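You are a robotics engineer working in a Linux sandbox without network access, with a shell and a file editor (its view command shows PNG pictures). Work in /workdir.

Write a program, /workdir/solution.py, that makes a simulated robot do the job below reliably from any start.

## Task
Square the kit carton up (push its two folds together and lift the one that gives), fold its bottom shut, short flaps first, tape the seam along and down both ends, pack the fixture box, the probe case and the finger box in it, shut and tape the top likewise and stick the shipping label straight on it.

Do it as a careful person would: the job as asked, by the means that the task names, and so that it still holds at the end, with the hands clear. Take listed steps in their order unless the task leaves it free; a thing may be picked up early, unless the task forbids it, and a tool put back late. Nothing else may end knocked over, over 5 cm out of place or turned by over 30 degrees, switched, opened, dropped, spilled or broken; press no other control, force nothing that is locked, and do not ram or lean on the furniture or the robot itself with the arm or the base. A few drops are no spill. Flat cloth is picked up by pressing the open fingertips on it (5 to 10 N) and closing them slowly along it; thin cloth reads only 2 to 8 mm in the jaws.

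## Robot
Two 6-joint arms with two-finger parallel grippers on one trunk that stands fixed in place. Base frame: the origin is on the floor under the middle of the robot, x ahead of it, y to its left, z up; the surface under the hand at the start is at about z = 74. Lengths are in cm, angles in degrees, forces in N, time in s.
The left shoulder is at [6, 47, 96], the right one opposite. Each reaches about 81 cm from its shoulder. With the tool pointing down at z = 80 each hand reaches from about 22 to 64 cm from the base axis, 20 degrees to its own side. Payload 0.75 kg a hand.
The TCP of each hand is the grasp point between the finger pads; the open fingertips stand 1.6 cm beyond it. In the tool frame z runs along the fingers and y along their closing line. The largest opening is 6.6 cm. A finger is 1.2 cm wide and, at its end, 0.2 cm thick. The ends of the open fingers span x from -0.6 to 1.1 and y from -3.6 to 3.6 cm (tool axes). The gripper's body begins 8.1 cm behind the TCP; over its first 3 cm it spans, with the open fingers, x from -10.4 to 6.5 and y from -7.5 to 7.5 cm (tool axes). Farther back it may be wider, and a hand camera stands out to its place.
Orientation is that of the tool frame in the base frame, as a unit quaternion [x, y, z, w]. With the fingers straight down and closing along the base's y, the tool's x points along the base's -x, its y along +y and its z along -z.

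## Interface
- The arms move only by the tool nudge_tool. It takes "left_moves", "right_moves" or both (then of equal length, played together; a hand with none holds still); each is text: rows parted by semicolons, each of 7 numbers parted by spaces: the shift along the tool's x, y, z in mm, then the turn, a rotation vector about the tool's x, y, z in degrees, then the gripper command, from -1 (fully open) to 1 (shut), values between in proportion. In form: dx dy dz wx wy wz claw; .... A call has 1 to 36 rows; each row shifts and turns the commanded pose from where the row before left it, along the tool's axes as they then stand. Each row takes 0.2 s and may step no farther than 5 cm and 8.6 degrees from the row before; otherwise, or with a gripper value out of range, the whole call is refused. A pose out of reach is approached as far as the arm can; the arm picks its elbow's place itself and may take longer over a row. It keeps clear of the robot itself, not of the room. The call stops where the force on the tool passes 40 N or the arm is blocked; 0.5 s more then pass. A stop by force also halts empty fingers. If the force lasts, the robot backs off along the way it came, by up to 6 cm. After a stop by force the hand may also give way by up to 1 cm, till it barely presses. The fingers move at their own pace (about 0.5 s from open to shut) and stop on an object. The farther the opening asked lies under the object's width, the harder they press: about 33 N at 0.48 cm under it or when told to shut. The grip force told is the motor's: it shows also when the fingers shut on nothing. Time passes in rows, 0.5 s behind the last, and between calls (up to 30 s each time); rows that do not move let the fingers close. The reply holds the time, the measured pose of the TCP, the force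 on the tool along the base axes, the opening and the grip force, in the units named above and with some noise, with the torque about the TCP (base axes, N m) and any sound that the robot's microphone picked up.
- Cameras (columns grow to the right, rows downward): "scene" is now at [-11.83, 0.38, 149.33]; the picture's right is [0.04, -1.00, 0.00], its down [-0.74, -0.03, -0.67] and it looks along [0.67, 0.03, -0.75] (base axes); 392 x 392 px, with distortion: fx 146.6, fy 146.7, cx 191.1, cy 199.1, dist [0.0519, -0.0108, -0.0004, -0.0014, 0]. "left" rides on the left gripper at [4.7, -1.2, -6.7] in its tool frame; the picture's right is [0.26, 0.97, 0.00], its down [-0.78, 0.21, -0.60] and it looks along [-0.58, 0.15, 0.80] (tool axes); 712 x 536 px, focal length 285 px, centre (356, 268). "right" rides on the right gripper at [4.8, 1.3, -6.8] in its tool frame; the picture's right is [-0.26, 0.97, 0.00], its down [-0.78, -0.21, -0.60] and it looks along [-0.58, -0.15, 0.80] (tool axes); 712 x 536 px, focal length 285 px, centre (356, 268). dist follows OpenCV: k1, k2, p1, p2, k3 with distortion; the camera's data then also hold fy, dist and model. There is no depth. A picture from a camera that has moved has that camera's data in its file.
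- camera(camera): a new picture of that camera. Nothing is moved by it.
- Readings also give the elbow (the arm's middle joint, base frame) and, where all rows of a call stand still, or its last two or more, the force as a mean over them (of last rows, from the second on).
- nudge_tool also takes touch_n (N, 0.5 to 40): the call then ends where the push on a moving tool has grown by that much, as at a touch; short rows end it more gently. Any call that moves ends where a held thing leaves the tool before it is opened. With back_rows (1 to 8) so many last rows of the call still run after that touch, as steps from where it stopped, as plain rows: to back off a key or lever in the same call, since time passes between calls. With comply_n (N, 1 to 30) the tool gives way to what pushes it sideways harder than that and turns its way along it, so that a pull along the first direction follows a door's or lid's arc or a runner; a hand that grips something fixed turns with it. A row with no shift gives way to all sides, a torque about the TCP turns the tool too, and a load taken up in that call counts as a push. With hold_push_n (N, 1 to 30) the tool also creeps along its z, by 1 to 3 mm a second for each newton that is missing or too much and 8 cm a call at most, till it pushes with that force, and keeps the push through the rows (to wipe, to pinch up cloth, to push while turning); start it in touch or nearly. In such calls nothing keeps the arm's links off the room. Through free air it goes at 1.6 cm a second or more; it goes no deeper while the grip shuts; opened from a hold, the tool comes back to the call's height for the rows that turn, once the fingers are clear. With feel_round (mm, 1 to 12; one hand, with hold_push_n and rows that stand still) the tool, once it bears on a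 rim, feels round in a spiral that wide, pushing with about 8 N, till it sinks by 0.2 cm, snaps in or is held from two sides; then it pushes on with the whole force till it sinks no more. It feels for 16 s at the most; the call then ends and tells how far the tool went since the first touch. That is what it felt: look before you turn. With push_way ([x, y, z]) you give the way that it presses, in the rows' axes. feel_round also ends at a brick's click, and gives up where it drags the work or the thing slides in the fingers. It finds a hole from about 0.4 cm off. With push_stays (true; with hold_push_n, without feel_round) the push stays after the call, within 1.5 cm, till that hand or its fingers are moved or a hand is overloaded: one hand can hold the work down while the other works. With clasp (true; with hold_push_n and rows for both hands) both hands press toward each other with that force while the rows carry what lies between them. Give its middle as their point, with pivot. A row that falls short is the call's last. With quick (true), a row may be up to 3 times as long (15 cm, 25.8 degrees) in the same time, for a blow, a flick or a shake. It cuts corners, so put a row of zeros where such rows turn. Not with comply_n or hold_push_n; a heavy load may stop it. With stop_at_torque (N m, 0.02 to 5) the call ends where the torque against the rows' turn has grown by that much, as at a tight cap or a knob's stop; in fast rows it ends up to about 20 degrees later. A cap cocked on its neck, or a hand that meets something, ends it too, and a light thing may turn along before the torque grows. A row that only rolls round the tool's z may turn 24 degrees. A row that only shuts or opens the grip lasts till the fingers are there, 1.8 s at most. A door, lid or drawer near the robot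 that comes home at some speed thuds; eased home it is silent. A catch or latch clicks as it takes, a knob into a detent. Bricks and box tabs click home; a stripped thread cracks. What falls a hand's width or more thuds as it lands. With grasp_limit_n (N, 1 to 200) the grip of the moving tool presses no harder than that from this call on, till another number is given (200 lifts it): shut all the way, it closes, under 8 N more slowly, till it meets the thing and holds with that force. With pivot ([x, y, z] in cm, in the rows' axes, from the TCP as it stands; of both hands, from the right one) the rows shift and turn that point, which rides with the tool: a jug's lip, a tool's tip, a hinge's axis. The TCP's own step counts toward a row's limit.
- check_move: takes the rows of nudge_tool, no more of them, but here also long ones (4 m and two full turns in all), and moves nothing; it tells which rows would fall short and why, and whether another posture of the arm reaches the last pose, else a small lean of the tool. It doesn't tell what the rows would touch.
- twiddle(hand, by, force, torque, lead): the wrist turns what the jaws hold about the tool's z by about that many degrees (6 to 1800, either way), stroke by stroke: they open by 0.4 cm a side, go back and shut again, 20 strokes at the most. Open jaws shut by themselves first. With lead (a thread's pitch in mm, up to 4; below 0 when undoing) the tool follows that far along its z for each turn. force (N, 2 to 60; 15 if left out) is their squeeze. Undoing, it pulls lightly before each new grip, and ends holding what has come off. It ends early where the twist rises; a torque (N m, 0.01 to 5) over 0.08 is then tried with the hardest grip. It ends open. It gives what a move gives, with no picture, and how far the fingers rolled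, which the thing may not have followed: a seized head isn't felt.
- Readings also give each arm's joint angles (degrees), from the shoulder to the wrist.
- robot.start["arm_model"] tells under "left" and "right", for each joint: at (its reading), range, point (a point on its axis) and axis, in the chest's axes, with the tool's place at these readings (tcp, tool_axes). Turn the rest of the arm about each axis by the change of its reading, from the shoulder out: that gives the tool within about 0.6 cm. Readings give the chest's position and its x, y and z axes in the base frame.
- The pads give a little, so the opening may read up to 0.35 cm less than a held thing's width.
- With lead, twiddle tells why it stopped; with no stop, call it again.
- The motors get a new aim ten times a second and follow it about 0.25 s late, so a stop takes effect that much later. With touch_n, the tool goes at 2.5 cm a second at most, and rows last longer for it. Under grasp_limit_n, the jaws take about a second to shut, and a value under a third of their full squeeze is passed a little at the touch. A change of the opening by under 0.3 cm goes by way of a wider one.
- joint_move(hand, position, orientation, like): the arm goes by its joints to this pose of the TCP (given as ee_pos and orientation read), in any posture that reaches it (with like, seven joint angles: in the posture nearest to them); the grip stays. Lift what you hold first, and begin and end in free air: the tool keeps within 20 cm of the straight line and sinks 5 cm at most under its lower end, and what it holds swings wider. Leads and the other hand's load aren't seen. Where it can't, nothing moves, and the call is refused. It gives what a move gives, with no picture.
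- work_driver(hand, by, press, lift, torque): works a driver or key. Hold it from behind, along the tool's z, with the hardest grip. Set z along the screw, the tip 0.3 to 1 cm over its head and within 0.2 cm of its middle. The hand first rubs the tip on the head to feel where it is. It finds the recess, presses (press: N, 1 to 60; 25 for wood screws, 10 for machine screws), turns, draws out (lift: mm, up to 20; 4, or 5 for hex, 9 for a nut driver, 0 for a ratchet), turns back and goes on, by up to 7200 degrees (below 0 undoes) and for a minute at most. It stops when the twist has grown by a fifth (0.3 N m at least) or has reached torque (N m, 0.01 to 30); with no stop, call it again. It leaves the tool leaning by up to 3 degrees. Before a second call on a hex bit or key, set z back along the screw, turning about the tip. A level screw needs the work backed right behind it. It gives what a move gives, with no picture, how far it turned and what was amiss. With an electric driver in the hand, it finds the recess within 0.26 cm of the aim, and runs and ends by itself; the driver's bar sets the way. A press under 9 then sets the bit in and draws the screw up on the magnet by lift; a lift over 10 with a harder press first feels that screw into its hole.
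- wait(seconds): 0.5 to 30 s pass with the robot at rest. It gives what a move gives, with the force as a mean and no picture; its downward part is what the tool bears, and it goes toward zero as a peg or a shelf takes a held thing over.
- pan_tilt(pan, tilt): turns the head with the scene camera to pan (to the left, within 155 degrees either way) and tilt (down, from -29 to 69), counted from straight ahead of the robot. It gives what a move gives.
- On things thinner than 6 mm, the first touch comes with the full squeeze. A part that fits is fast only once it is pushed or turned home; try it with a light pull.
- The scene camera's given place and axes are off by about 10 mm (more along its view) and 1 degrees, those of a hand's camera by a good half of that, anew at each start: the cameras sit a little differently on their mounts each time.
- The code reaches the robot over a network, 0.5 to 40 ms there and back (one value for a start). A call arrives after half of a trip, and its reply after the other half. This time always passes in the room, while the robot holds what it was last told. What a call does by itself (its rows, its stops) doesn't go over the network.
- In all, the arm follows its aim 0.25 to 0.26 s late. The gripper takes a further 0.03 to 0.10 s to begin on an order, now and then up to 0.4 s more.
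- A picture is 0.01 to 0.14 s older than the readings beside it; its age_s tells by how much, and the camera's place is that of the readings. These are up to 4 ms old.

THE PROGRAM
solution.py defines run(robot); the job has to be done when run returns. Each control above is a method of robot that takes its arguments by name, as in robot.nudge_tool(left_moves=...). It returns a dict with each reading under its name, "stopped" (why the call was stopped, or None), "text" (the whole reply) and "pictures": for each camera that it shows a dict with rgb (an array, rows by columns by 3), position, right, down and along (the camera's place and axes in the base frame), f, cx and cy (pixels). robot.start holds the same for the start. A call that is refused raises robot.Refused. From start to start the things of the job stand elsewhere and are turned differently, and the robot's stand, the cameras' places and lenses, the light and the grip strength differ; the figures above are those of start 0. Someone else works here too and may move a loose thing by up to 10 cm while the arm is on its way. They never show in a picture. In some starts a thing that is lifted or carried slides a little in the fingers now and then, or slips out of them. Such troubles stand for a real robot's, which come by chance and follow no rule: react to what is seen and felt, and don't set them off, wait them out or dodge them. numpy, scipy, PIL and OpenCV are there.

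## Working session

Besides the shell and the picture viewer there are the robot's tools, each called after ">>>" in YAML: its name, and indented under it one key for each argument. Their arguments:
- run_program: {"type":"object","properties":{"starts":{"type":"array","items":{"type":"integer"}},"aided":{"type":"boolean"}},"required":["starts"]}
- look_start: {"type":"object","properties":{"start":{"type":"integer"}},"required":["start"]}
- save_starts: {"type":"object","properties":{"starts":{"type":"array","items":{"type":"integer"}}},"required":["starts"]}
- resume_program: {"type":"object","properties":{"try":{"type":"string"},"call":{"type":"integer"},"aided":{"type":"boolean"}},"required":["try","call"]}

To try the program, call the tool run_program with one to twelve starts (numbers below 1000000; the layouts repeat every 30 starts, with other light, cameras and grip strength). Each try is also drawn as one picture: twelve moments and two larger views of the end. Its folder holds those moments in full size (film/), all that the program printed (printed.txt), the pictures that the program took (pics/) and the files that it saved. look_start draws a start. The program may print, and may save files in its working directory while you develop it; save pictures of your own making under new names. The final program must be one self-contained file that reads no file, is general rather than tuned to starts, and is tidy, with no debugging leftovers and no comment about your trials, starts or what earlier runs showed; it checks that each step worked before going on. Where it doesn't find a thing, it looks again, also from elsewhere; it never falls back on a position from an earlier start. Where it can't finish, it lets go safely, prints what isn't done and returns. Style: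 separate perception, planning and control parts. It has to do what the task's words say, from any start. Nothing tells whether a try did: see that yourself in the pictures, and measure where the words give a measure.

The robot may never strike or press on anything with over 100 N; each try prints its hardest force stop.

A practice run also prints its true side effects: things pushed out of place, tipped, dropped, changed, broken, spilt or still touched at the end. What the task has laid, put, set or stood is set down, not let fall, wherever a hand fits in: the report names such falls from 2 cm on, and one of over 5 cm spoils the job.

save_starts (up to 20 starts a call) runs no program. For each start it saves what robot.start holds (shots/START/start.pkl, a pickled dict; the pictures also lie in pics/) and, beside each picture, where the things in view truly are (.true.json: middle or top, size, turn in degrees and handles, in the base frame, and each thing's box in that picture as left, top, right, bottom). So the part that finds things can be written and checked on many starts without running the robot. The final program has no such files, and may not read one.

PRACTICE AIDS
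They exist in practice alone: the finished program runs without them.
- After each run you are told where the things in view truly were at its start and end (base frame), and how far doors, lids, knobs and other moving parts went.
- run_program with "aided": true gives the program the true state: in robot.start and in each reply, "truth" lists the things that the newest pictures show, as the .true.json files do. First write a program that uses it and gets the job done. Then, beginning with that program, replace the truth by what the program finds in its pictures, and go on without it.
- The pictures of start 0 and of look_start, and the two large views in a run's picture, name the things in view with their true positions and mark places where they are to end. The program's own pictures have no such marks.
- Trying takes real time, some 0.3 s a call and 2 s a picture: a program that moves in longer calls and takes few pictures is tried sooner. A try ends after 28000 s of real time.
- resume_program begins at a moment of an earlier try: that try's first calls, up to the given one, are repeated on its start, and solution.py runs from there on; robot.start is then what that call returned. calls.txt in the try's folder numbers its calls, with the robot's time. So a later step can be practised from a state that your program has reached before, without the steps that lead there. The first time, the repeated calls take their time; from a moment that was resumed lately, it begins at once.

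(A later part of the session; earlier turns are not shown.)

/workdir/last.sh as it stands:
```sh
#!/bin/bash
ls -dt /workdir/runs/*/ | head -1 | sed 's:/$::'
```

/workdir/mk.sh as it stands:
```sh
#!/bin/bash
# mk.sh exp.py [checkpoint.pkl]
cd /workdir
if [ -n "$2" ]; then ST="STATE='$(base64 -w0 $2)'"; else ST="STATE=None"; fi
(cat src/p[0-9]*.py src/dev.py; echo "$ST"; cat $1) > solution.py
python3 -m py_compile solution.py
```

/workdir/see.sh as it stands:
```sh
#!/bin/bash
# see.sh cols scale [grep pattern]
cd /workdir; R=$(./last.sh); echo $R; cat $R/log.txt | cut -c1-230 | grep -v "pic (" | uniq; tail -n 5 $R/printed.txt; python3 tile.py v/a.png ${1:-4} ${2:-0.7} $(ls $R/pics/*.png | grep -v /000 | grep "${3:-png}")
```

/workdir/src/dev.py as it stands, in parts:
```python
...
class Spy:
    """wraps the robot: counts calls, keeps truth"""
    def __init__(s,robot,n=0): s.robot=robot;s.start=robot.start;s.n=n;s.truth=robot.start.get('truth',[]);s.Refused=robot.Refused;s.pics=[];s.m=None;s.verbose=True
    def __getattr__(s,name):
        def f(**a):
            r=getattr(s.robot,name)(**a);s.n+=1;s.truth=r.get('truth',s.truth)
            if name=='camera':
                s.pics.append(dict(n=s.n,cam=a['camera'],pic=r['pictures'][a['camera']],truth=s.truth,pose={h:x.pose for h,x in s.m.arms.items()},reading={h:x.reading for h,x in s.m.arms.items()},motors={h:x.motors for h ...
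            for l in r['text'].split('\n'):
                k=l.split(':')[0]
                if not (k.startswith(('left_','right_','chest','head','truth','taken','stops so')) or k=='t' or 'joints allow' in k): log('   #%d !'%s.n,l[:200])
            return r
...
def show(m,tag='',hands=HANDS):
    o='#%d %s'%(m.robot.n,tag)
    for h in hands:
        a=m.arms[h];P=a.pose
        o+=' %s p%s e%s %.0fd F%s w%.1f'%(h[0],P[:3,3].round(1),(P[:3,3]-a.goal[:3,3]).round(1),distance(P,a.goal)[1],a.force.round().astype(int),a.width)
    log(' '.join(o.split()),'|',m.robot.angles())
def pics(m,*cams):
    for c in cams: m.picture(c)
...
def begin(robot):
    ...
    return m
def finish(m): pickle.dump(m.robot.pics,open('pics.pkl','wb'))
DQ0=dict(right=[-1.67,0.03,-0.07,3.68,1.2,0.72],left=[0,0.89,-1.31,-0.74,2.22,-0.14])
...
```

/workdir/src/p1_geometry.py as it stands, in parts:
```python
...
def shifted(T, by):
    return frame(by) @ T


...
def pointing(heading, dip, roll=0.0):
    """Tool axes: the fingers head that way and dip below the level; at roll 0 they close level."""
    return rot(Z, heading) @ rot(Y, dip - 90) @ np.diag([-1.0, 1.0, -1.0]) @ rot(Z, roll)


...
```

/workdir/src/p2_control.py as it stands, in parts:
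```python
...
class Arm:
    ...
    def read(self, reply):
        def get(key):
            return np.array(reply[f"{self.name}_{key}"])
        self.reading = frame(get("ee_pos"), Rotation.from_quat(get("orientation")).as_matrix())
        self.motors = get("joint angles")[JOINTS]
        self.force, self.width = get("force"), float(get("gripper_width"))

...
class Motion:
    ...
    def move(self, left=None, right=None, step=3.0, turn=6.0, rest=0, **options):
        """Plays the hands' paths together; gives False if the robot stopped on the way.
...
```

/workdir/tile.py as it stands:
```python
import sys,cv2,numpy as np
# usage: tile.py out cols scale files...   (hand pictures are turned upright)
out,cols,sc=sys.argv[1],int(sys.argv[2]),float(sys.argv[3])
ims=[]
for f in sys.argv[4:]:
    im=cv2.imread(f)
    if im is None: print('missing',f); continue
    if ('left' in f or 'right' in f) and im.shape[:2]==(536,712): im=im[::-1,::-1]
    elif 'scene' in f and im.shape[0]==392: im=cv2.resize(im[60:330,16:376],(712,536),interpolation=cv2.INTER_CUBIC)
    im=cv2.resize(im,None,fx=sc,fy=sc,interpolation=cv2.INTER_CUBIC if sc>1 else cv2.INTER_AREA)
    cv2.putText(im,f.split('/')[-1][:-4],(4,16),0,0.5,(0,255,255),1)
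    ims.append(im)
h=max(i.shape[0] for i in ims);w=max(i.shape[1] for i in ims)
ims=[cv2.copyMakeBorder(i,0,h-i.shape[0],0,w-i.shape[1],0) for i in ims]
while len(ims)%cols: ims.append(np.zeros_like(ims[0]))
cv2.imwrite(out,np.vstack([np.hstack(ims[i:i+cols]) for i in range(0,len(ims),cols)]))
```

View /workdir/v/a.png

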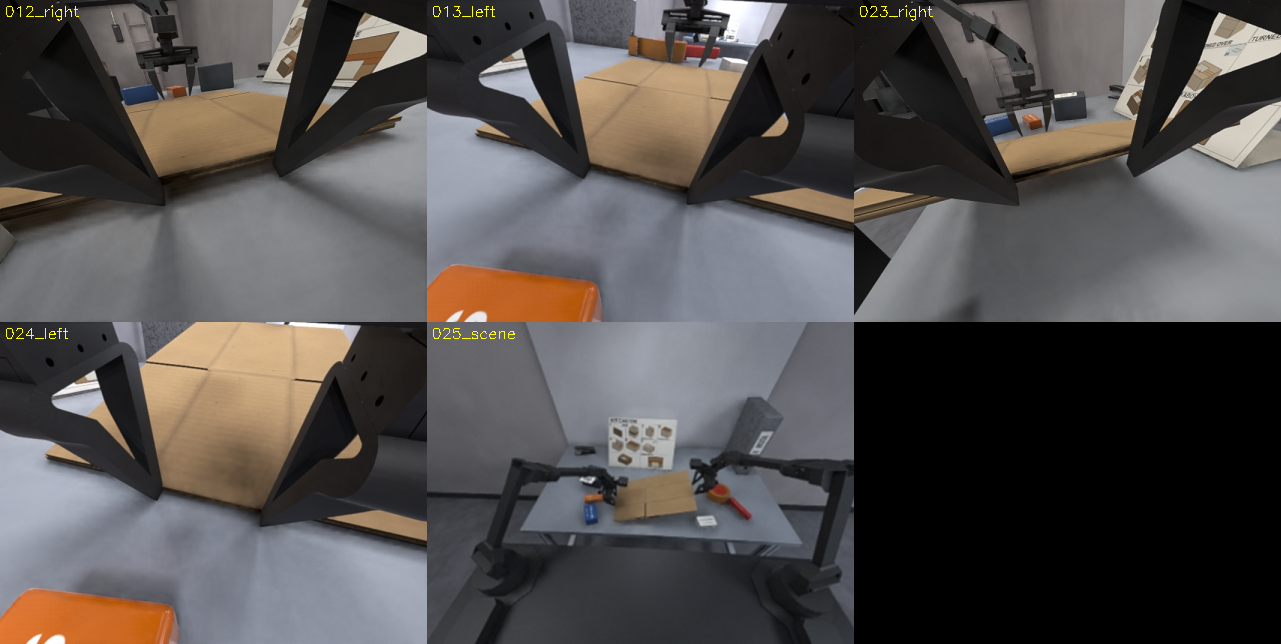

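```bash
cd /workdir; python3 - <<'E'
s=open('src/dev.py').read()
s=s.replace("            for l in r['text']","            if name=='nudge_tool' and not r['stopped']: s.servo+=[(h,x.sent,r[h+'_ee_pos'],r[h+'_orientation'],r[h+'_joint angles'],r[h+'_force'],r[h+'_torque'],x.push,x.load.copy()) for h,x in s.m.arms.items() if h+'_moves' in a]\n            for l in r['text']")
s=s.replace("s.pics=[];","s.pics=[];s.servo=[];").replace("def finish(m): ","def finish(m): pickle.dump(m.robot.servo,open('servo.pkl','wb'));")
open('src/dev.py','w').write(s)
E
cat > src/e2.py <<'E'
def run(robot):
    m=begin(robot);L,R=m.left,m.right
    RL=pointing(-90,75,0);RR=pointing(90,65)
    low=[.6,0,1.4];front=[-.6,0,1.4]
    l0,r0=L.pose,R.pose
    for f in (10,11.5,13):
        m.move((l0,-f*Y-Z),(r0,f*Y),step=.3);show(m,'sq%d'%f)
    for dz in (.3,.6,1,1.5,2.5):
        m.move((l0,-f*Y-Z),(shifted(r0,dz*Z),f*Y),step=.3);show(m,'up%.1f'%dz)
    pics(m,'right','left')
    finish(m)
E
./mk.sh src/e2.py runs/010_start0/ck_a.pkl
```

```text
(no output)
```

>>> resume_program:
  try: "010_start0"
  call: 11
  aided: true

```text
start 0: the program ran to its end; ended at 27 s after 10 calls; force stops 0; side effects: pk carton is still touched; pk carton right is still touched; pk carton left is still touched; picture: runs/011_start0/film.png
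truly, at the start (base frame, cm): kit carton middle [48.0, 3.5, 74.2], turned -90.0 degrees; fixture box middle [37.5, 27.2, 76.2], turned -162.0 degrees; kit carton inside top [43.5, 3.5, 82.8], turned -90.0 degrees; probe case middle [48.6, 27.9, 75.4], turned -80.0 degrees; finger box middle [35.8, -29.9, 75.7], turned -81.0 degrees; shipping label middle [60.7, 31.7, 81.5], turned -107.0 degrees; kit carton back bottom flap middle [38.6, -13.5, 75.2], turned to 0.0 degrees (shut 90.0, open 0.0); kit carton back wall middle [48.0, -13.5, 75.2], turned to 178.0 degrees (shut 90.0, open 0.0); kit carton front bottom flap middle [38.6, 3.5, 74.2], turned to 0.0 degrees (shut 90.0, open 0.0); kit carton left bottom flap middle [39.0, 7.0, 74.9], turned to 0.0 degrees (shut 90.0, open 0.0); kit carton left wall middle [48.0, 7.0, 74.9], turned to 2.0 degrees (shut 90.0, open 0.0); kit carton back top flap middle [57.4, -13.5, 75.2], turned to 0.0 degrees (shut 90.0, open 0.0); label feeder middle [63.2, 30.9, 77.7], turned -107.0 degrees; kit carton left top flap middle [57.0, 7.0, 74.9], turned to 0.0 degrees (shut 90.0, open 0.0); kit carton front top flap middle [57.4, 3.5, 74.2], turned to 0.0 degrees (shut 90.0, open 0.0); red tape gun middle [51.6, -42.4, 76.9], turned 26.0 degrees
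truly, at the end (base frame, cm): kit carton middle [48.8, 3.7, 75.0], turned -89.0 degrees; fixture box middle [37.5, 27.2, 76.2], turned -162.0 degrees; kit carton inside top [44.7, 4.0, 83.8], turned -89.0 degrees; probe case middle [48.6, 27.9, 75.4], turned -80.0 degrees; finger box middle [35.8, -29.9, 75.7], turned -81.0 degrees; shipping label middle [60.7, 31.7, 81.5], turned -107.0 degrees; kit carton left wall middle [48.8, 7.4, 76.6], turned to 9.1 degrees (shut 90.0, open 0.0); kit carton right wall middle [49.4, -16.7, 77.3], turned to 9.1 degrees (shut 90.0, open 0.0); kit carton left bottom flap middle [39.8, 7.2, 76.9], turned to 0.0 degrees (shut 90.0, open 0.0); kit carton left top flap middle [57.8, 7.6, 76.3], turned to -0.3 degrees (shut 90.0, open 0.0); kit carton back wall middle [49.3, -13.0, 78.9], turned to 170.9 degrees (shut 90.0, open 0.0); kit carton right bottom flap middle [40.4, -16.9, 77.6], turned to -0.0 degrees (shut 90.0, open 0.0); red tape gun middle [51.6, -42.4, 76.9], turned 26.0 degrees; kit carton front bottom flap middle [39.5, 3.5, 75.3], turned to 0.0 degrees (shut 90.0, open 0.0); kit carton front top flap middle [58.2, 3.9, 74.8], turned to 0.9 degrees (shut 90.0, open 0.0); kit carton back top flap middle [58.7, -12.8, 78.5], turned to 0.0 degrees (shut 90.0, open 0.0)
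truly, parts that move: kit carton back bottom flap turns from 90 (shut) to 0 (open) degrees: 0 at the start, 0 to 0 on the way, 0 at the end; kit carton back wall turns from 90 (shut) to 0 (open) degrees: 178 at the start, 170.9 to 178 on the way, 170.9 at the end; kit carton front bottom flap turns from 90 (shut) to 0 (open) degrees: 0 at the start, 0 to 0 on the way, 0 at the end; kit carton left bottom flap turns from 90 (shut) to 0 (open) degrees: 0 at the start, 0 to 0 on the way, 0 at the end; kit carton left wall turns from 90 (shut) to 0 (open) degrees: 2 at the start, 2 to 9.1 on the way, 9.1 at the end; kit carton back top flap turns from 90 (shut) to 0 (open) degrees: 0 at the start, 0 to 0 on the way, 0 at the end; kit carton left top flap turns from 90 (shut) to 0 (open) degrees: 0 at the start, -0.3 to 0 on the way, -0.3 at the end; kit carton front top flap turns from 90 (shut) to 0 (open) degrees: 0 at the start, 0 to 0.9 on the way, 0.9 at the end
```

```bash
cd /workdir; ./see.sh 2 1.3; cat $(./last.sh)/calls.txt | tail -3
```

```text
/workdir/runs/011_start0
#12 sq10 l p[48.2 16.5 75.7] e[0.1 0. 0.1] 2d F[ 0 25 5] w6.6 r p[ 48.5 -26.2 76. ] e[ 0.4 -0.2 0.1] 2d F[ -2 -28 2] w6.6 | bw=178 lw=2 c[48.3, 3.8, 74.4] y-90 t1
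   #13 ! stopped in row 1 (right hand): the arm was blocked (hand on something outside); the commanded pose is now the measured one
#13 sq11 l p[48.2 16.6 75.8] e[0. 0. 0.] 0d F[-4 2 1] w6.6 r p[ 48.5 -26.4 76. ] e[0. 0. 0.] 0d F[-4 -2 1] w6.6 | bw=177 lw=3 c[48.4, 3.7, 74.4] y-90 t1
   #14 ! stopped in row 6 (right hand): the arm was blocked (hand on something outside); the commanded pose is now the measured one
#14 sq13 l p[48.3 16.6 75.9] e[0. 0. 0.] 0d F[-5 2 0] w6.6 r p[ 49. -26.5 76.4] e[0. 0. 0.] 0d F[-4 -2 0] w6.6 | bw=176 lw=4 c[48.6, 3.7, 74.5] y-89 t1
   #15 ! stopped in row 6 (right hand): the arm was blocked (hand on something outside); the commanded pose is now the measured one
#15 up0.3 l p[48.6 16.6 75.9] e[0. 0. 0.] 0d F[-1 1 0] w6.6 r p[ 49.3 -26.6 77. ] e[0. 0. 0.] 0d F[-6 -2 2] w6.6 | bw=175 lw=5 c[48.9, 3.7, 74.5] y-89 t1
   #16 ! stopped in row 6 (right hand): the arm was blocked (hand on something outside); the commanded pose is now the measured one
#16 up0.6 l p[48.5 16.6 75.9] e[0. 0. 0.] 0d F[-3 3 1] w6.6 r p[ 49. -26.6 76.9] e[0. 0. 0.] 0d F[-5 -3 0] w6.6 | bw=175 lw=5 c[48.7, 3.6, 74.6] y-90 t2
   #17 ! stopped in row 6 (right hand): the arm was blocked (hand on something outside); the commanded pose is now the measured one
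#17 up1.0 l p[48.7 16.6 75.9] e[0. 0. 0.] 0d F[-4 3 1] w6.6 r p[ 49.4 -26.5 78. ] e[0. 0. 0.] 0d F[-6 -3 2] w6.6 | bw=175 ft=1 lw=5 c[49.0, 3.7, 74.8] y-89 t2
   #18 ! stopped in row 6 (right hand): the arm was blocked (hand on something outside); the commanded pose is now the measured one
#18 up1.5 l p[48.7 16.6 76. ] e[0. 0. 0.] 0d F[-3 3 0] w6.6 r p[ 49.2 -26.6 78.1] e[0. 0. 0.] 0d F[-5 -2 0] w6.6 | bw=175 ft=1 lw=5 c[48.9, 3.7, 74.9] y-90 t3
   #19 ! stopped in row 6 (right hand): the arm was blocked (hand on something outside); the commanded pose is now the measured one
#19 up2.5 l p[48.5 16.6 75.9] e[0. 0. 0.] 0d F[-7 5 1] w6.6 r p[ 49.6 -26.4 79.9] e[0. 0. 0.] 0d F[-6 -2 0] w6.6 | bw=171 ft=1 lw=9 c[48.8, 3.7, 75.0] y-89 t3
19 26.7 s nudge_tool
20 26.7 s camera
21 26.8 s camera
```

View /workdir/v/a.png

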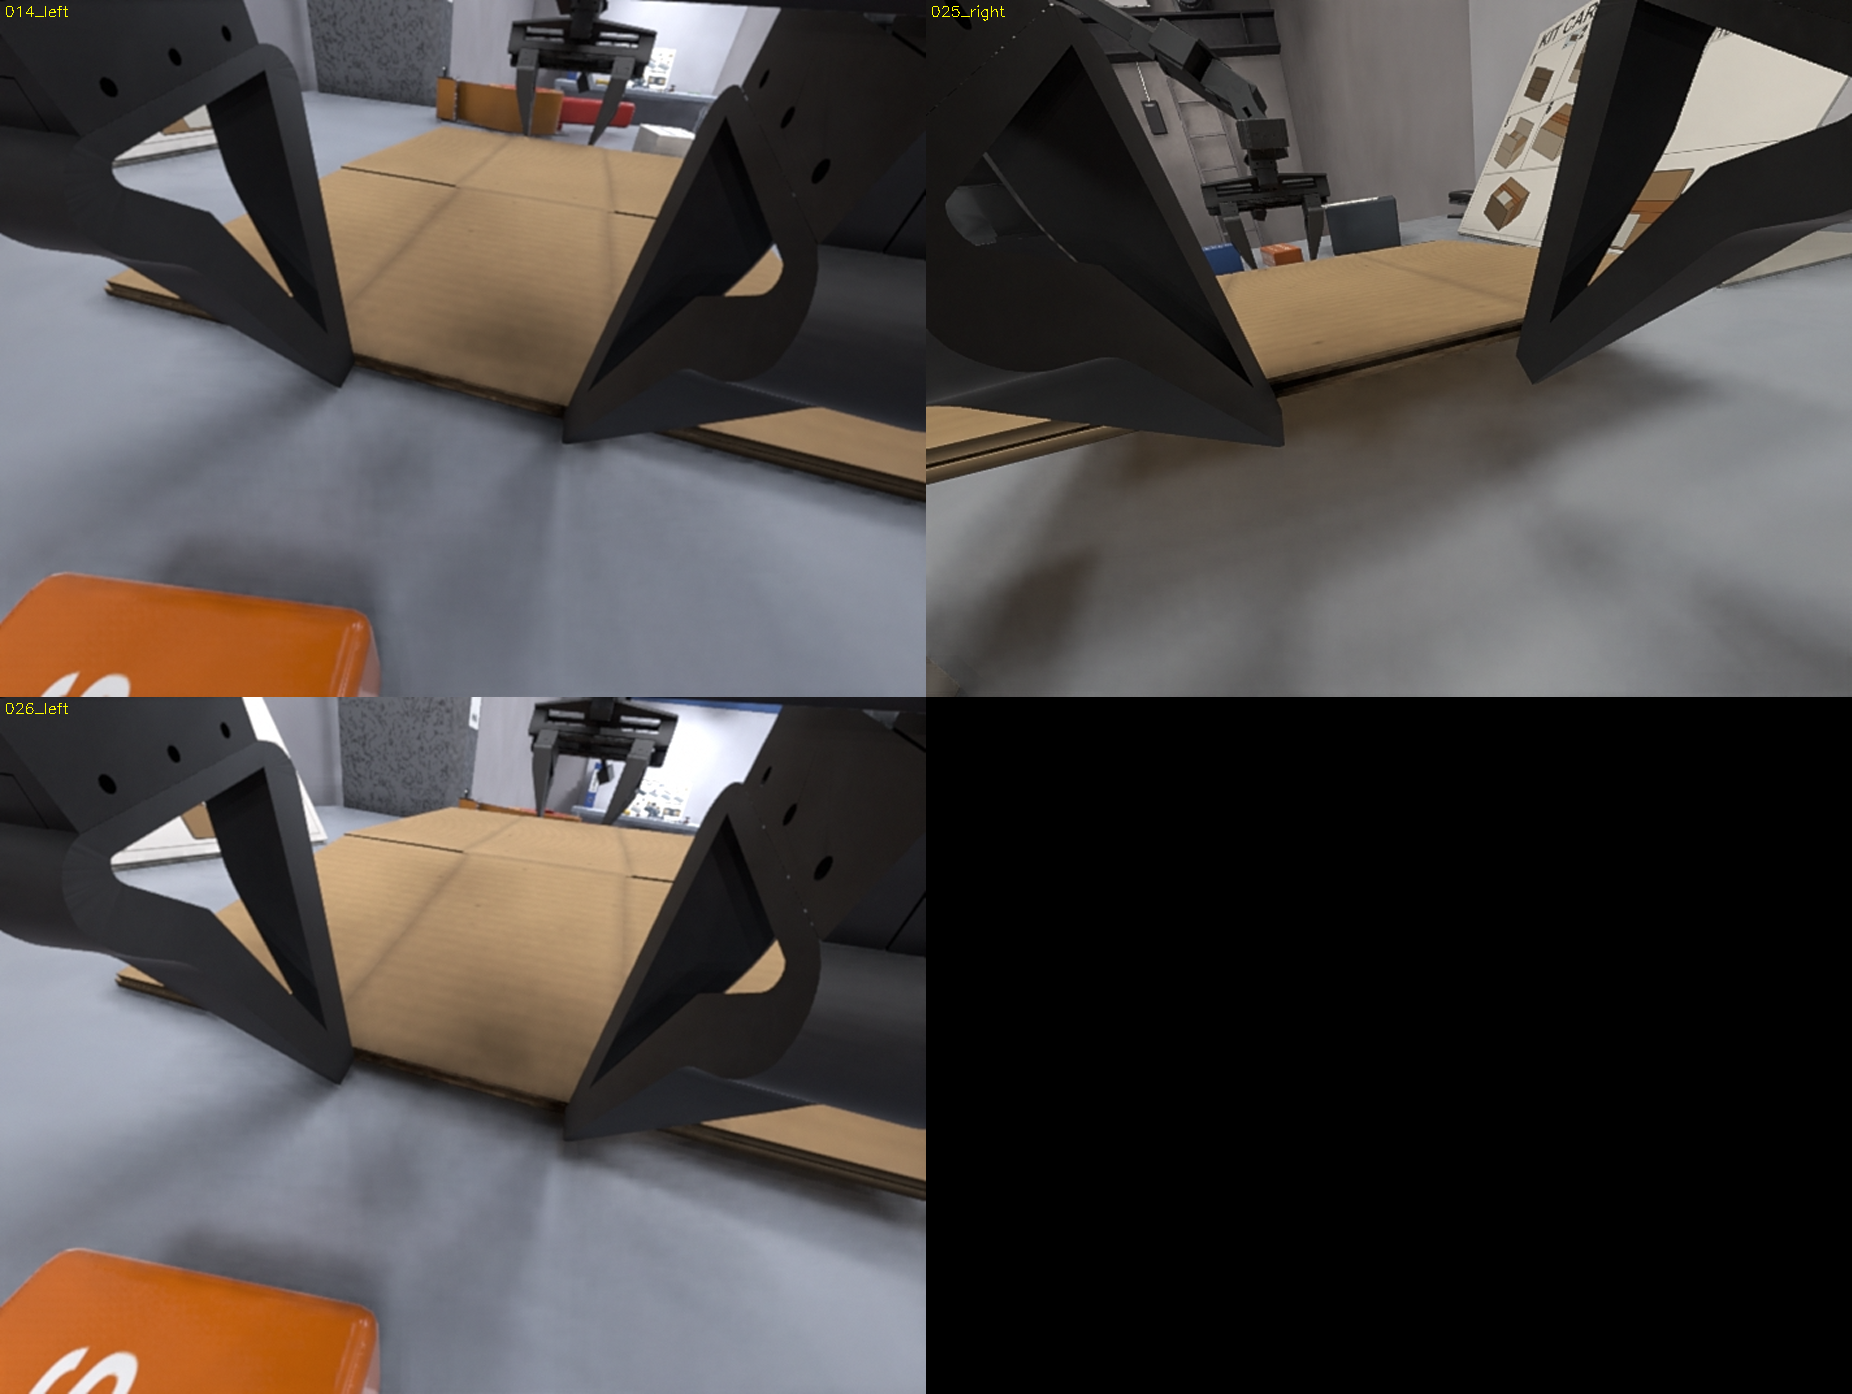

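```bash
cd /workdir && ls . src runs && cat mk.sh see.sh last.sh && cat src/p1_geometry.py src/p2_control.py src/dev.py
```

```text
.:
__pycache__
last.sh
mk.sh
pics
runs
see.sh
shots
solution.py
src
start0
tile.py
v

runs:
002_start1
003_start0
005_start0
005_start1
006_start0
007_start0
008_start0
008_start3
009_start0
010_start0
011_start0

src:
base0.py
base1.py
dev.py
e1.py
e2.py
e3.py
p1_geometry.py
p2_control.py
vis0.py
#!/bin/bash
# mk.sh exp.py [checkpoint.pkl]
cd /workdir
if [ -n "$2" ]; then ST="STATE='$(base64 -w0 $2)'"; else ST="STATE=None"; fi
(cat src/p[0-9]*.py src/dev.py; echo "$ST"; cat $1) > solution.py
python3 -m py_compile solution.py
#!/bin/bash
# see.sh cols scale [grep pattern]
cd /workdir; R=$(./last.sh); echo $R; cat $R/log.txt | cut -c1-230 | grep -v "pic (" | uniq; tail -n 5 $R/printed.txt; python3 tile.py v/a.png ${1:-4} ${2:-0.7} $(ls $R/pics/*.png | grep -v /000 | grep "${3:-png}")
#!/bin/bash
ls -dt /workdir/runs/*/ | head -1 | sed 's:/$::'
import cv2
import numpy as np
from scipy.optimize import least_squares
from scipy.spatial.transform import Rotation

# ======================================================================================
# Geometry: poses are 4 x 4 matrices, lengths in cm, angles in degrees, forces in N
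# ======================================================================================

X, Y, Z = np.eye(3)
HANDS = ("left", "right")


class Failure(Exception):
    """A step of the job could not be done."""


def unit(v):
    v = np.asarray(v, float)
    return v / np.linalg.norm(v)


def cos(angle):
    return np.cos(np.radians(angle))


def sin(angle):
    return np.sin(np.radians(angle))


def wrap(angle, period=360.0):
    return (angle + period / 2) % period - period / 2


def heading_of(v):
    return np.degrees(np.arctan2(v[1], v[0]))


def rot(axis, angle):
    return cv2.Rodrigues(unit(axis) * np.radians(angle))[0]


def turn_of(R):
    """Rotation vector of a rotation matrix, in degrees."""
    return Rotation.from_matrix(R).as_rotvec(degrees=True)


def frame(p=(0, 0, 0), R=np.eye(3)):
    T = np.eye(4)
    T[:3, :3], T[:3, 3] = R, p
    return T


def twist(v):
    """Pose from a shift and a rotation vector."""
    return frame(v[:3], cv2.Rodrigues(np.radians(np.asarray(v[3:6], float)))[0])


def inv(T):
    return frame(-T[:3, :3].T @ T[:3, 3], T[:3, :3].T)


def apply(T, points):
    return np.asarray(points, float) @ T[:3, :3].T + T[:3, 3]


def shifted(T, by):
    return frame(by) @ T


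def about(point, axis, angle):
    """The motion that turns things about a line."""
    R, point = rot(axis, angle), np.asarray(point, float)
    return frame(point - R @ point, R)


def between(A, B, s):
    turn = twist(np.r_[0, 0, 0, s * turn_of(A[:3, :3].T @ B[:3, :3])])
    return frame(A[:3, 3] + s * (B[:3, 3] - A[:3, 3]), A[:3, :3] @ turn[:3, :3])


def distance(A, B):
    """Shift and turn that part two poses."""
    return np.linalg.norm(A[:3, 3] - B[:3, 3]), np.linalg.norm(turn_of(A[:3, :3].T @ B[:3, :3]))


def pointing(heading, dip, roll=0.0):
    """Tool axes: the fingers head that way and dip below the level; at roll 0 they close level."""
    return rot(Z, heading) @ rot(Y, dip - 90) @ np.diag([-1.0, 1.0, -1.0]) @ rot(Z, roll)


FINGERTIP = np.array([0.0, 0.0, 1.4])


def tip_at(point, R, part=FINGERTIP):
    """The tool pose with axes R that puts a part of the hand at the point."""
    return frame(np.asarray(point, float) - R @ np.asarray(part, float), R)


# ======================================================================================
# Control: the arms' model and the motion commands
# ======================================================================================

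JOINTS = [0, 1, 3, 4, 5, 6]
STIFFNESS = np.array([43, 265, 227, 10.4, 37, 10.4])  # N m per radian
FRICTION = np.array([0.35, 0.6, 0.6, 0.23, 0.22, 0.4])  # degrees that a moving joint trails
SAG = np.array([0, 0.16, 0.15, 0.8, 0.5, 0])  # degrees per N m of the arm's own weight
OPEN_WIDTH = 6.6


class Arm:
    """Kinematics, calibration and servo state of one arm. Its poses are true poses."""

    def __init__(self, name, start):
        model = start["arm_model"][name]
        chest = frame(start["chest position"], np.array(start["chest axes"]).T)
        self.name = name
        self.side = 1 if name == "left" else -1
        self.rest = np.array(model["at"])[JOINTS]
        self.limits = np.array(model["range"])[JOINTS]
        self.points = apply(chest, np.array(model["point"])[JOINTS])
        self.axes = np.array([chest[:3, :3] @ unit(model["axis"][j]) for j in JOINTS])
        self.tool = chest @ frame(model["tcp"], Rotation.from_matrix(np.array(model["tool_axes"]).T).as_matrix())
        self.offset = np.zeros(6)  # true joint angles less their readings
        self.mount = np.eye(4)  # true place of the hand's camera, in the axes of its given place
        self.read(start)
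        self.sent = self.reading  # the robot's commanded pose
        self.goal = self.pose
        self.goal_angles = self.angles
        self.push = np.zeros(3)  # force that the hand is to exert
        self.load = np.zeros(4)  # weight of what is held, and where it acts in the tool frame
        self.slack = np.zeros(6)  # way that each joint last moved
        self.trim = np.zeros(6)
        self.claw = -1.0

    def read(self, reply):
        def get(key):
            return np.array(reply[f"{self.name}_{key}"])
        self.reading = frame(get("ee_pos"), Rotation.from_quat(get("orientation")).as_matrix())
        self.motors = get("joint angles")[JOINTS]
        self.force, self.width = get("force"), float(get("gripper_width"))

    @property
    def angles(self):
        return self.motors + self.offset

    @property
    def pose(self):
        return self.correction(self.motors, self.offset) @ self.reading

    def correction(self, motors, offset):
        return self.forward(motors + offset) @ inv(self.forward(motors))

    def chain(self, q):
        """Tool pose, and a point and the direction of each joint's axis."""
        T, points, axes = np.eye(4), np.empty((6, 3)), np.empty((6, 3))
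        for j in range(6):
            points[j], axes[j] = apply(T, self.points[j]), T[:3, :3] @ self.axes[j]
            T = T @ about(self.points[j], self.axes[j], q[j] - self.rest[j])
        return T @ self.tool, points, axes

    def forward(self, q):
        return self.chain(q)[0]

    def inverse(self, goal, q):
        """Joint angles near q for a pose, and by how much they miss it."""
        for _ in range(40):
            T, points, axes = self.chain(q)
            miss = np.r_[goal[:3, 3] - T[:3, 3], 20 * np.radians(turn_of(goal[:3, :3] @ T[:3, :3].T))]
            if np.linalg.norm(miss) < 0.02:
                break
            J = np.r_[np.cross(axes, T[:3, 3] - points).T, 20 * axes.T]
            step = np.degrees(np.linalg.solve(J.T @ J + 0.3 * np.eye(6), J.T @ miss))
            q = np.clip(q + step * min(1, 15 / abs(step).max()), *self.limits.T)
        return q, np.linalg.norm(miss)

    def lead(self, q, push):
        """How far the motors' aim must lie off q to bear weight and friction and exert the push."""
        T, points, axes = self.chain(q)

        def torques(point, force, last=5):
            return (np.cross(point - points, force) * axes).sum(1) / 100 * (np.arange(6) <= last)
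        weight = (torques((points[1] + points[2]) / 2, 7.8 * Z, 1) + torques((points[2] + points[4]) / 2, 6.9 * Z, 2)
                  + torques(apply(T, [-0.5, 0, -12]), 7.8 * Z))
        outer = torques(apply(T, FINGERTIP), push) + torques(apply(T, self.load[1:]), self.load[0] * Z)
        return SAG * weight + np.degrees(outer / STIFFNESS) + FRICTION * self.slack + self.trim

    def row(self, goal, push):
        """Advances the goal and gives the row that commands it."""
        q, _ = self.inverse(goal, self.goal_angles)
        self.slack = np.clip(self.slack + (q - self.goal_angles) / 0.15, -1, 1)
        self.goal, self.goal_angles, self.push = goal, q, push
        aim = self.forward(q - self.offset + self.lead(q, push))
        shift, turn = distance(self.sent, aim)
        step = inv(self.sent) @ between(self.sent, aim, min(1, 4.9 / (shift + 1e-9), 8.5 / (turn + 1e-9)))
        numbers = np.r_[10 * step[:3, 3], turn_of(step[:3, :3])].round(3)
        self.sent = self.sent @ twist(np.r_[numbers[:3] / 10, numbers[3:]])
        return " ".join(f"{v:.3f}" for v in [*numbers, self.claw])

    def restart(self):
        """Takes up the place where a stopped call left the hand."""
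        self.sent, self.goal, self.goal_angles = self.reading, self.pose, self.angles
        self.push, self.slack, self.trim = np.zeros(3), np.zeros(6), np.zeros(6)


class Motion:
    """Moves the hands along paths of poses and keeps the readings up to date."""

    def __init__(self, robot):
        self.robot = robot
        self.arms = {name: Arm(name, robot.start) for name in HANDS}
        self.left, self.right = self.arms["left"], self.arms["right"]
        self.reply = robot.start

    def call(self, control, **arguments):
        self.reply = getattr(self.robot, control)(**arguments)
        for arm in self.arms.values():
            arm.read(self.reply)
        return self.reply

    def synchronise(self, arm):
        """Makes the robot's commanded pose known, by commanding one outright. Needs free air."""
        arm.restart()
        self.call("joint_move", hand=arm.name, position=arm.sent[:3, 3].tolist(),
                  orientation=Rotation.from_matrix(arm.sent[:3, :3]).as_quat().tolist())

    def move(self, left=None, right=None, step=3.0, turn=6.0, rest=0, **options):
        """Plays the hands' paths together; gives False if the robot stopped on the way.

        A path is a waypoint or a list of them; a waypoint is a pose, or a pose and the force to exert there.
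        """
        paths = {}
        for arm, path in ((self.left, left), (self.right, right)):
            if path is not None:
                path = path if isinstance(path, list) else [path]
                paths[arm] = [(arm.goal, arm.push)] + [w if isinstance(w, tuple) else (w, np.zeros(3)) for w in path]
        ticks = []
        for i in range(1, max(map(len, paths.values()))):
            legs = {arm: (path[min(i, len(path)) - 1], path[min(i, len(path) - 1)]) for arm, path in paths.items()}
            count = max(max(*np.divide(distance(A, B), (step, turn)), np.linalg.norm(np.subtract(f, g)) / 2.5)
                        for (A, f), (B, g) in legs.values())
            for s in np.linspace(0, 1, max(1, int(np.ceil(count - 1e-6))) + 1)[1:]:
                ticks.append({arm: (between(A, B, s), (1 - s) * np.asarray(f) + s * np.asarray(g))
                              for arm, ((A, f), (B, g)) in legs.items()})
        ticks += ticks[-1:] * rest
        for first in range(0, len(ticks), 36):
            rows = {f"{arm.name}_moves": "; ".join(arm.row(*tick[arm]) for tick in ticks[first:first + 36])
                    for arm in paths}
            reply = self.call("nudge_tool", **rows, **options)
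            if reply["stopped"] or "out of reach" in reply["text"]:
                for arm in paths:
                    arm.restart()
                return False
        return True

    def go(self, arm, path, **options):
        return self.move(**{arm.name: path}, **options)

    def set_opening(self, arm, width):
        """The opening that the fingers take with the hand's next move."""
        arm.claw = float(np.clip(1 - 2 * width / OPEN_WIDTH, -1, 1))

    def grip(self, arm, width, **options):
        self.set_opening(arm, width)
        self.go(arm, (arm.goal, arm.push), rest=3, **options)

    def settle(self, *arms, within=0.2):
        """Trims out what the servo model misses, so that free hands stand at their goals."""
        for _ in range(4):
            off = [arm for arm in arms if max(np.divide(distance(arm.pose, arm.goal), (1, 5))) > within]
            if not off:
                return
            for arm in off:
                error = arm.goal_angles - arm.inverse(arm.pose, arm.goal_angles)[0]
                way = np.sign(error) * (abs(error) > 0.1)
                arm.trim += np.where(way * arm.slack < 0, 0.5, 1.0) * np.clip(error, -3, 3) * abs(way)
                arm.slack = np.where(way != 0, way, arm.slack)
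            self.move(**{arm.name: arm.goal for arm in off}, rest=1)

    def picture(self, camera):
        return self.robot.camera(camera=camera)["pictures"][camera]


import pickle,base64,sys
np.set_printoptions(precision=2, suppress=True, linewidth=200)
LOG=open('log.txt','w')
def log(*a): print(*a,file=LOG,flush=True)
class Spy:
    """wraps the robot: counts calls, keeps truth"""
    def __init__(s,robot,n=0): s.robot=robot;s.start=robot.start;s.n=n;s.truth=robot.start.get('truth',[]);s.Refused=robot.Refused;s.pics=[];s.servo=[];s.m=None;s.verbose=True
    def __getattr__(s,name):
        def f(**a):
            r=getattr(s.robot,name)(**a);s.n+=1;s.truth=r.get('truth',s.truth)
            if name=='camera':
                s.pics.append(dict(n=s.n,cam=a['camera'],pic=r['pictures'][a['camera']],truth=s.truth,pose={h:x.pose for h,x in s.m.arms.items()},reading={h:x.reading for h,x in s.m.arms.items()},motors={h:x.motors for h,x in s.m.arms.items()}))
            if name=='nudge_tool' and not r['stopped']: s.servo+=[(h,x.sent,r[h+'_ee_pos'],r[h+'_orientation'],r[h+'_joint angles'],r[h+'_force'],r[h+'_torque'],x.push,x.load.copy()) for h,x in s.m.arms.items() if h+'_moves' in a]
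            for l in r['text'].split('\n'):
                k=l.split(':')[0]
                if not (k.startswith(('left_','right_','chest','head','truth','taken','stops so')) or k=='t' or 'joints allow' in k): log('   #%d !'%s.n,l[:200])
            return r
        return f
    def T(s,name):
        for t in s.truth:
            if t['name']==name: return t
    def angles(s):
        o=[]
        for t in sorted(s.truth,key=lambda t:t['name']):
            if 'now' in t and (abs(t['now'])>.5): o.append('%s=%.0f'%(''.join(w[0] for w in t['name'].split()[2:] if w!='flap'),t['now']))
        for n in ('kit carton','red tape gun'):
            c=s.T(n)
            if c and (n!='red tape gun' or s.verbose=='gun'): o.append('%s%s y%.0f t%.0f'%(n[4],c['centre'],c['yaw'],c['tilt']))
        return ' '.join(o)
def show(m,tag='',hands=HANDS):
    o='#%d %s'%(m.robot.n,tag)
    for h in hands:
        a=m.arms[h];P=a.pose
        o+=' %s p%s e%s %.0fd F%s w%.1f'%(h[0],P[:3,3].round(1),(P[:3,3]-a.goal[:3,3]).round(1),distance(P,a.goal)[1],a.force.round().astype(int),a.width)
    log(' '.join(o.split()),'|',m.robot.angles())
def pics(m,*cams):
    for c in cams: m.picture(c)
def checkpoint(m,name,**extra):
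    pickle.dump(dict(n=m.robot.n,arms={h:a.__dict__ for h,a in m.arms.items()},extra=extra),open('ck_%s.pkl'%name,'wb'));log('CHECKPOINT',name,m.robot.n)
def begin(robot):
    spy=Spy(robot)
    if STATE:
        st=pickle.loads(base64.b64decode(STATE));spy.n=st['n'];m=Motion.__new__(Motion);m.robot=spy;m.arms={};m.reply=robot.start
        for h in HANDS: m.arms[h]=Arm.__new__(Arm);m.arms[h].__dict__.update(st['arms'][h]);m.arms[h].read(robot.start)
        m.left,m.right=m.arms['left'],m.arms['right'];m.extra=st['extra']
    else:
        m=Motion(spy)
        for h,a in m.arms.items(): a.offset=np.array(DQ0[h]);a.mount=twist(CAM0[h]);m.synchronise(a)
    spy.m=m
    return m
def finish(m): pickle.dump(m.robot.servo,open('servo.pkl','wb'));pickle.dump(m.robot.pics,open('pics.pkl','wb'))
DQ0=dict(right=[-1.67,0.03,-0.07,3.68,1.2,0.72],left=[0,0.89,-1.31,-0.74,2.22,-0.14])
CAM0=dict(right=[0.08,0.02,-0.12,0.2,0.53,0.62],left=[-0.39,0.36,-1.55,-0.11,0.26,0.12])
```

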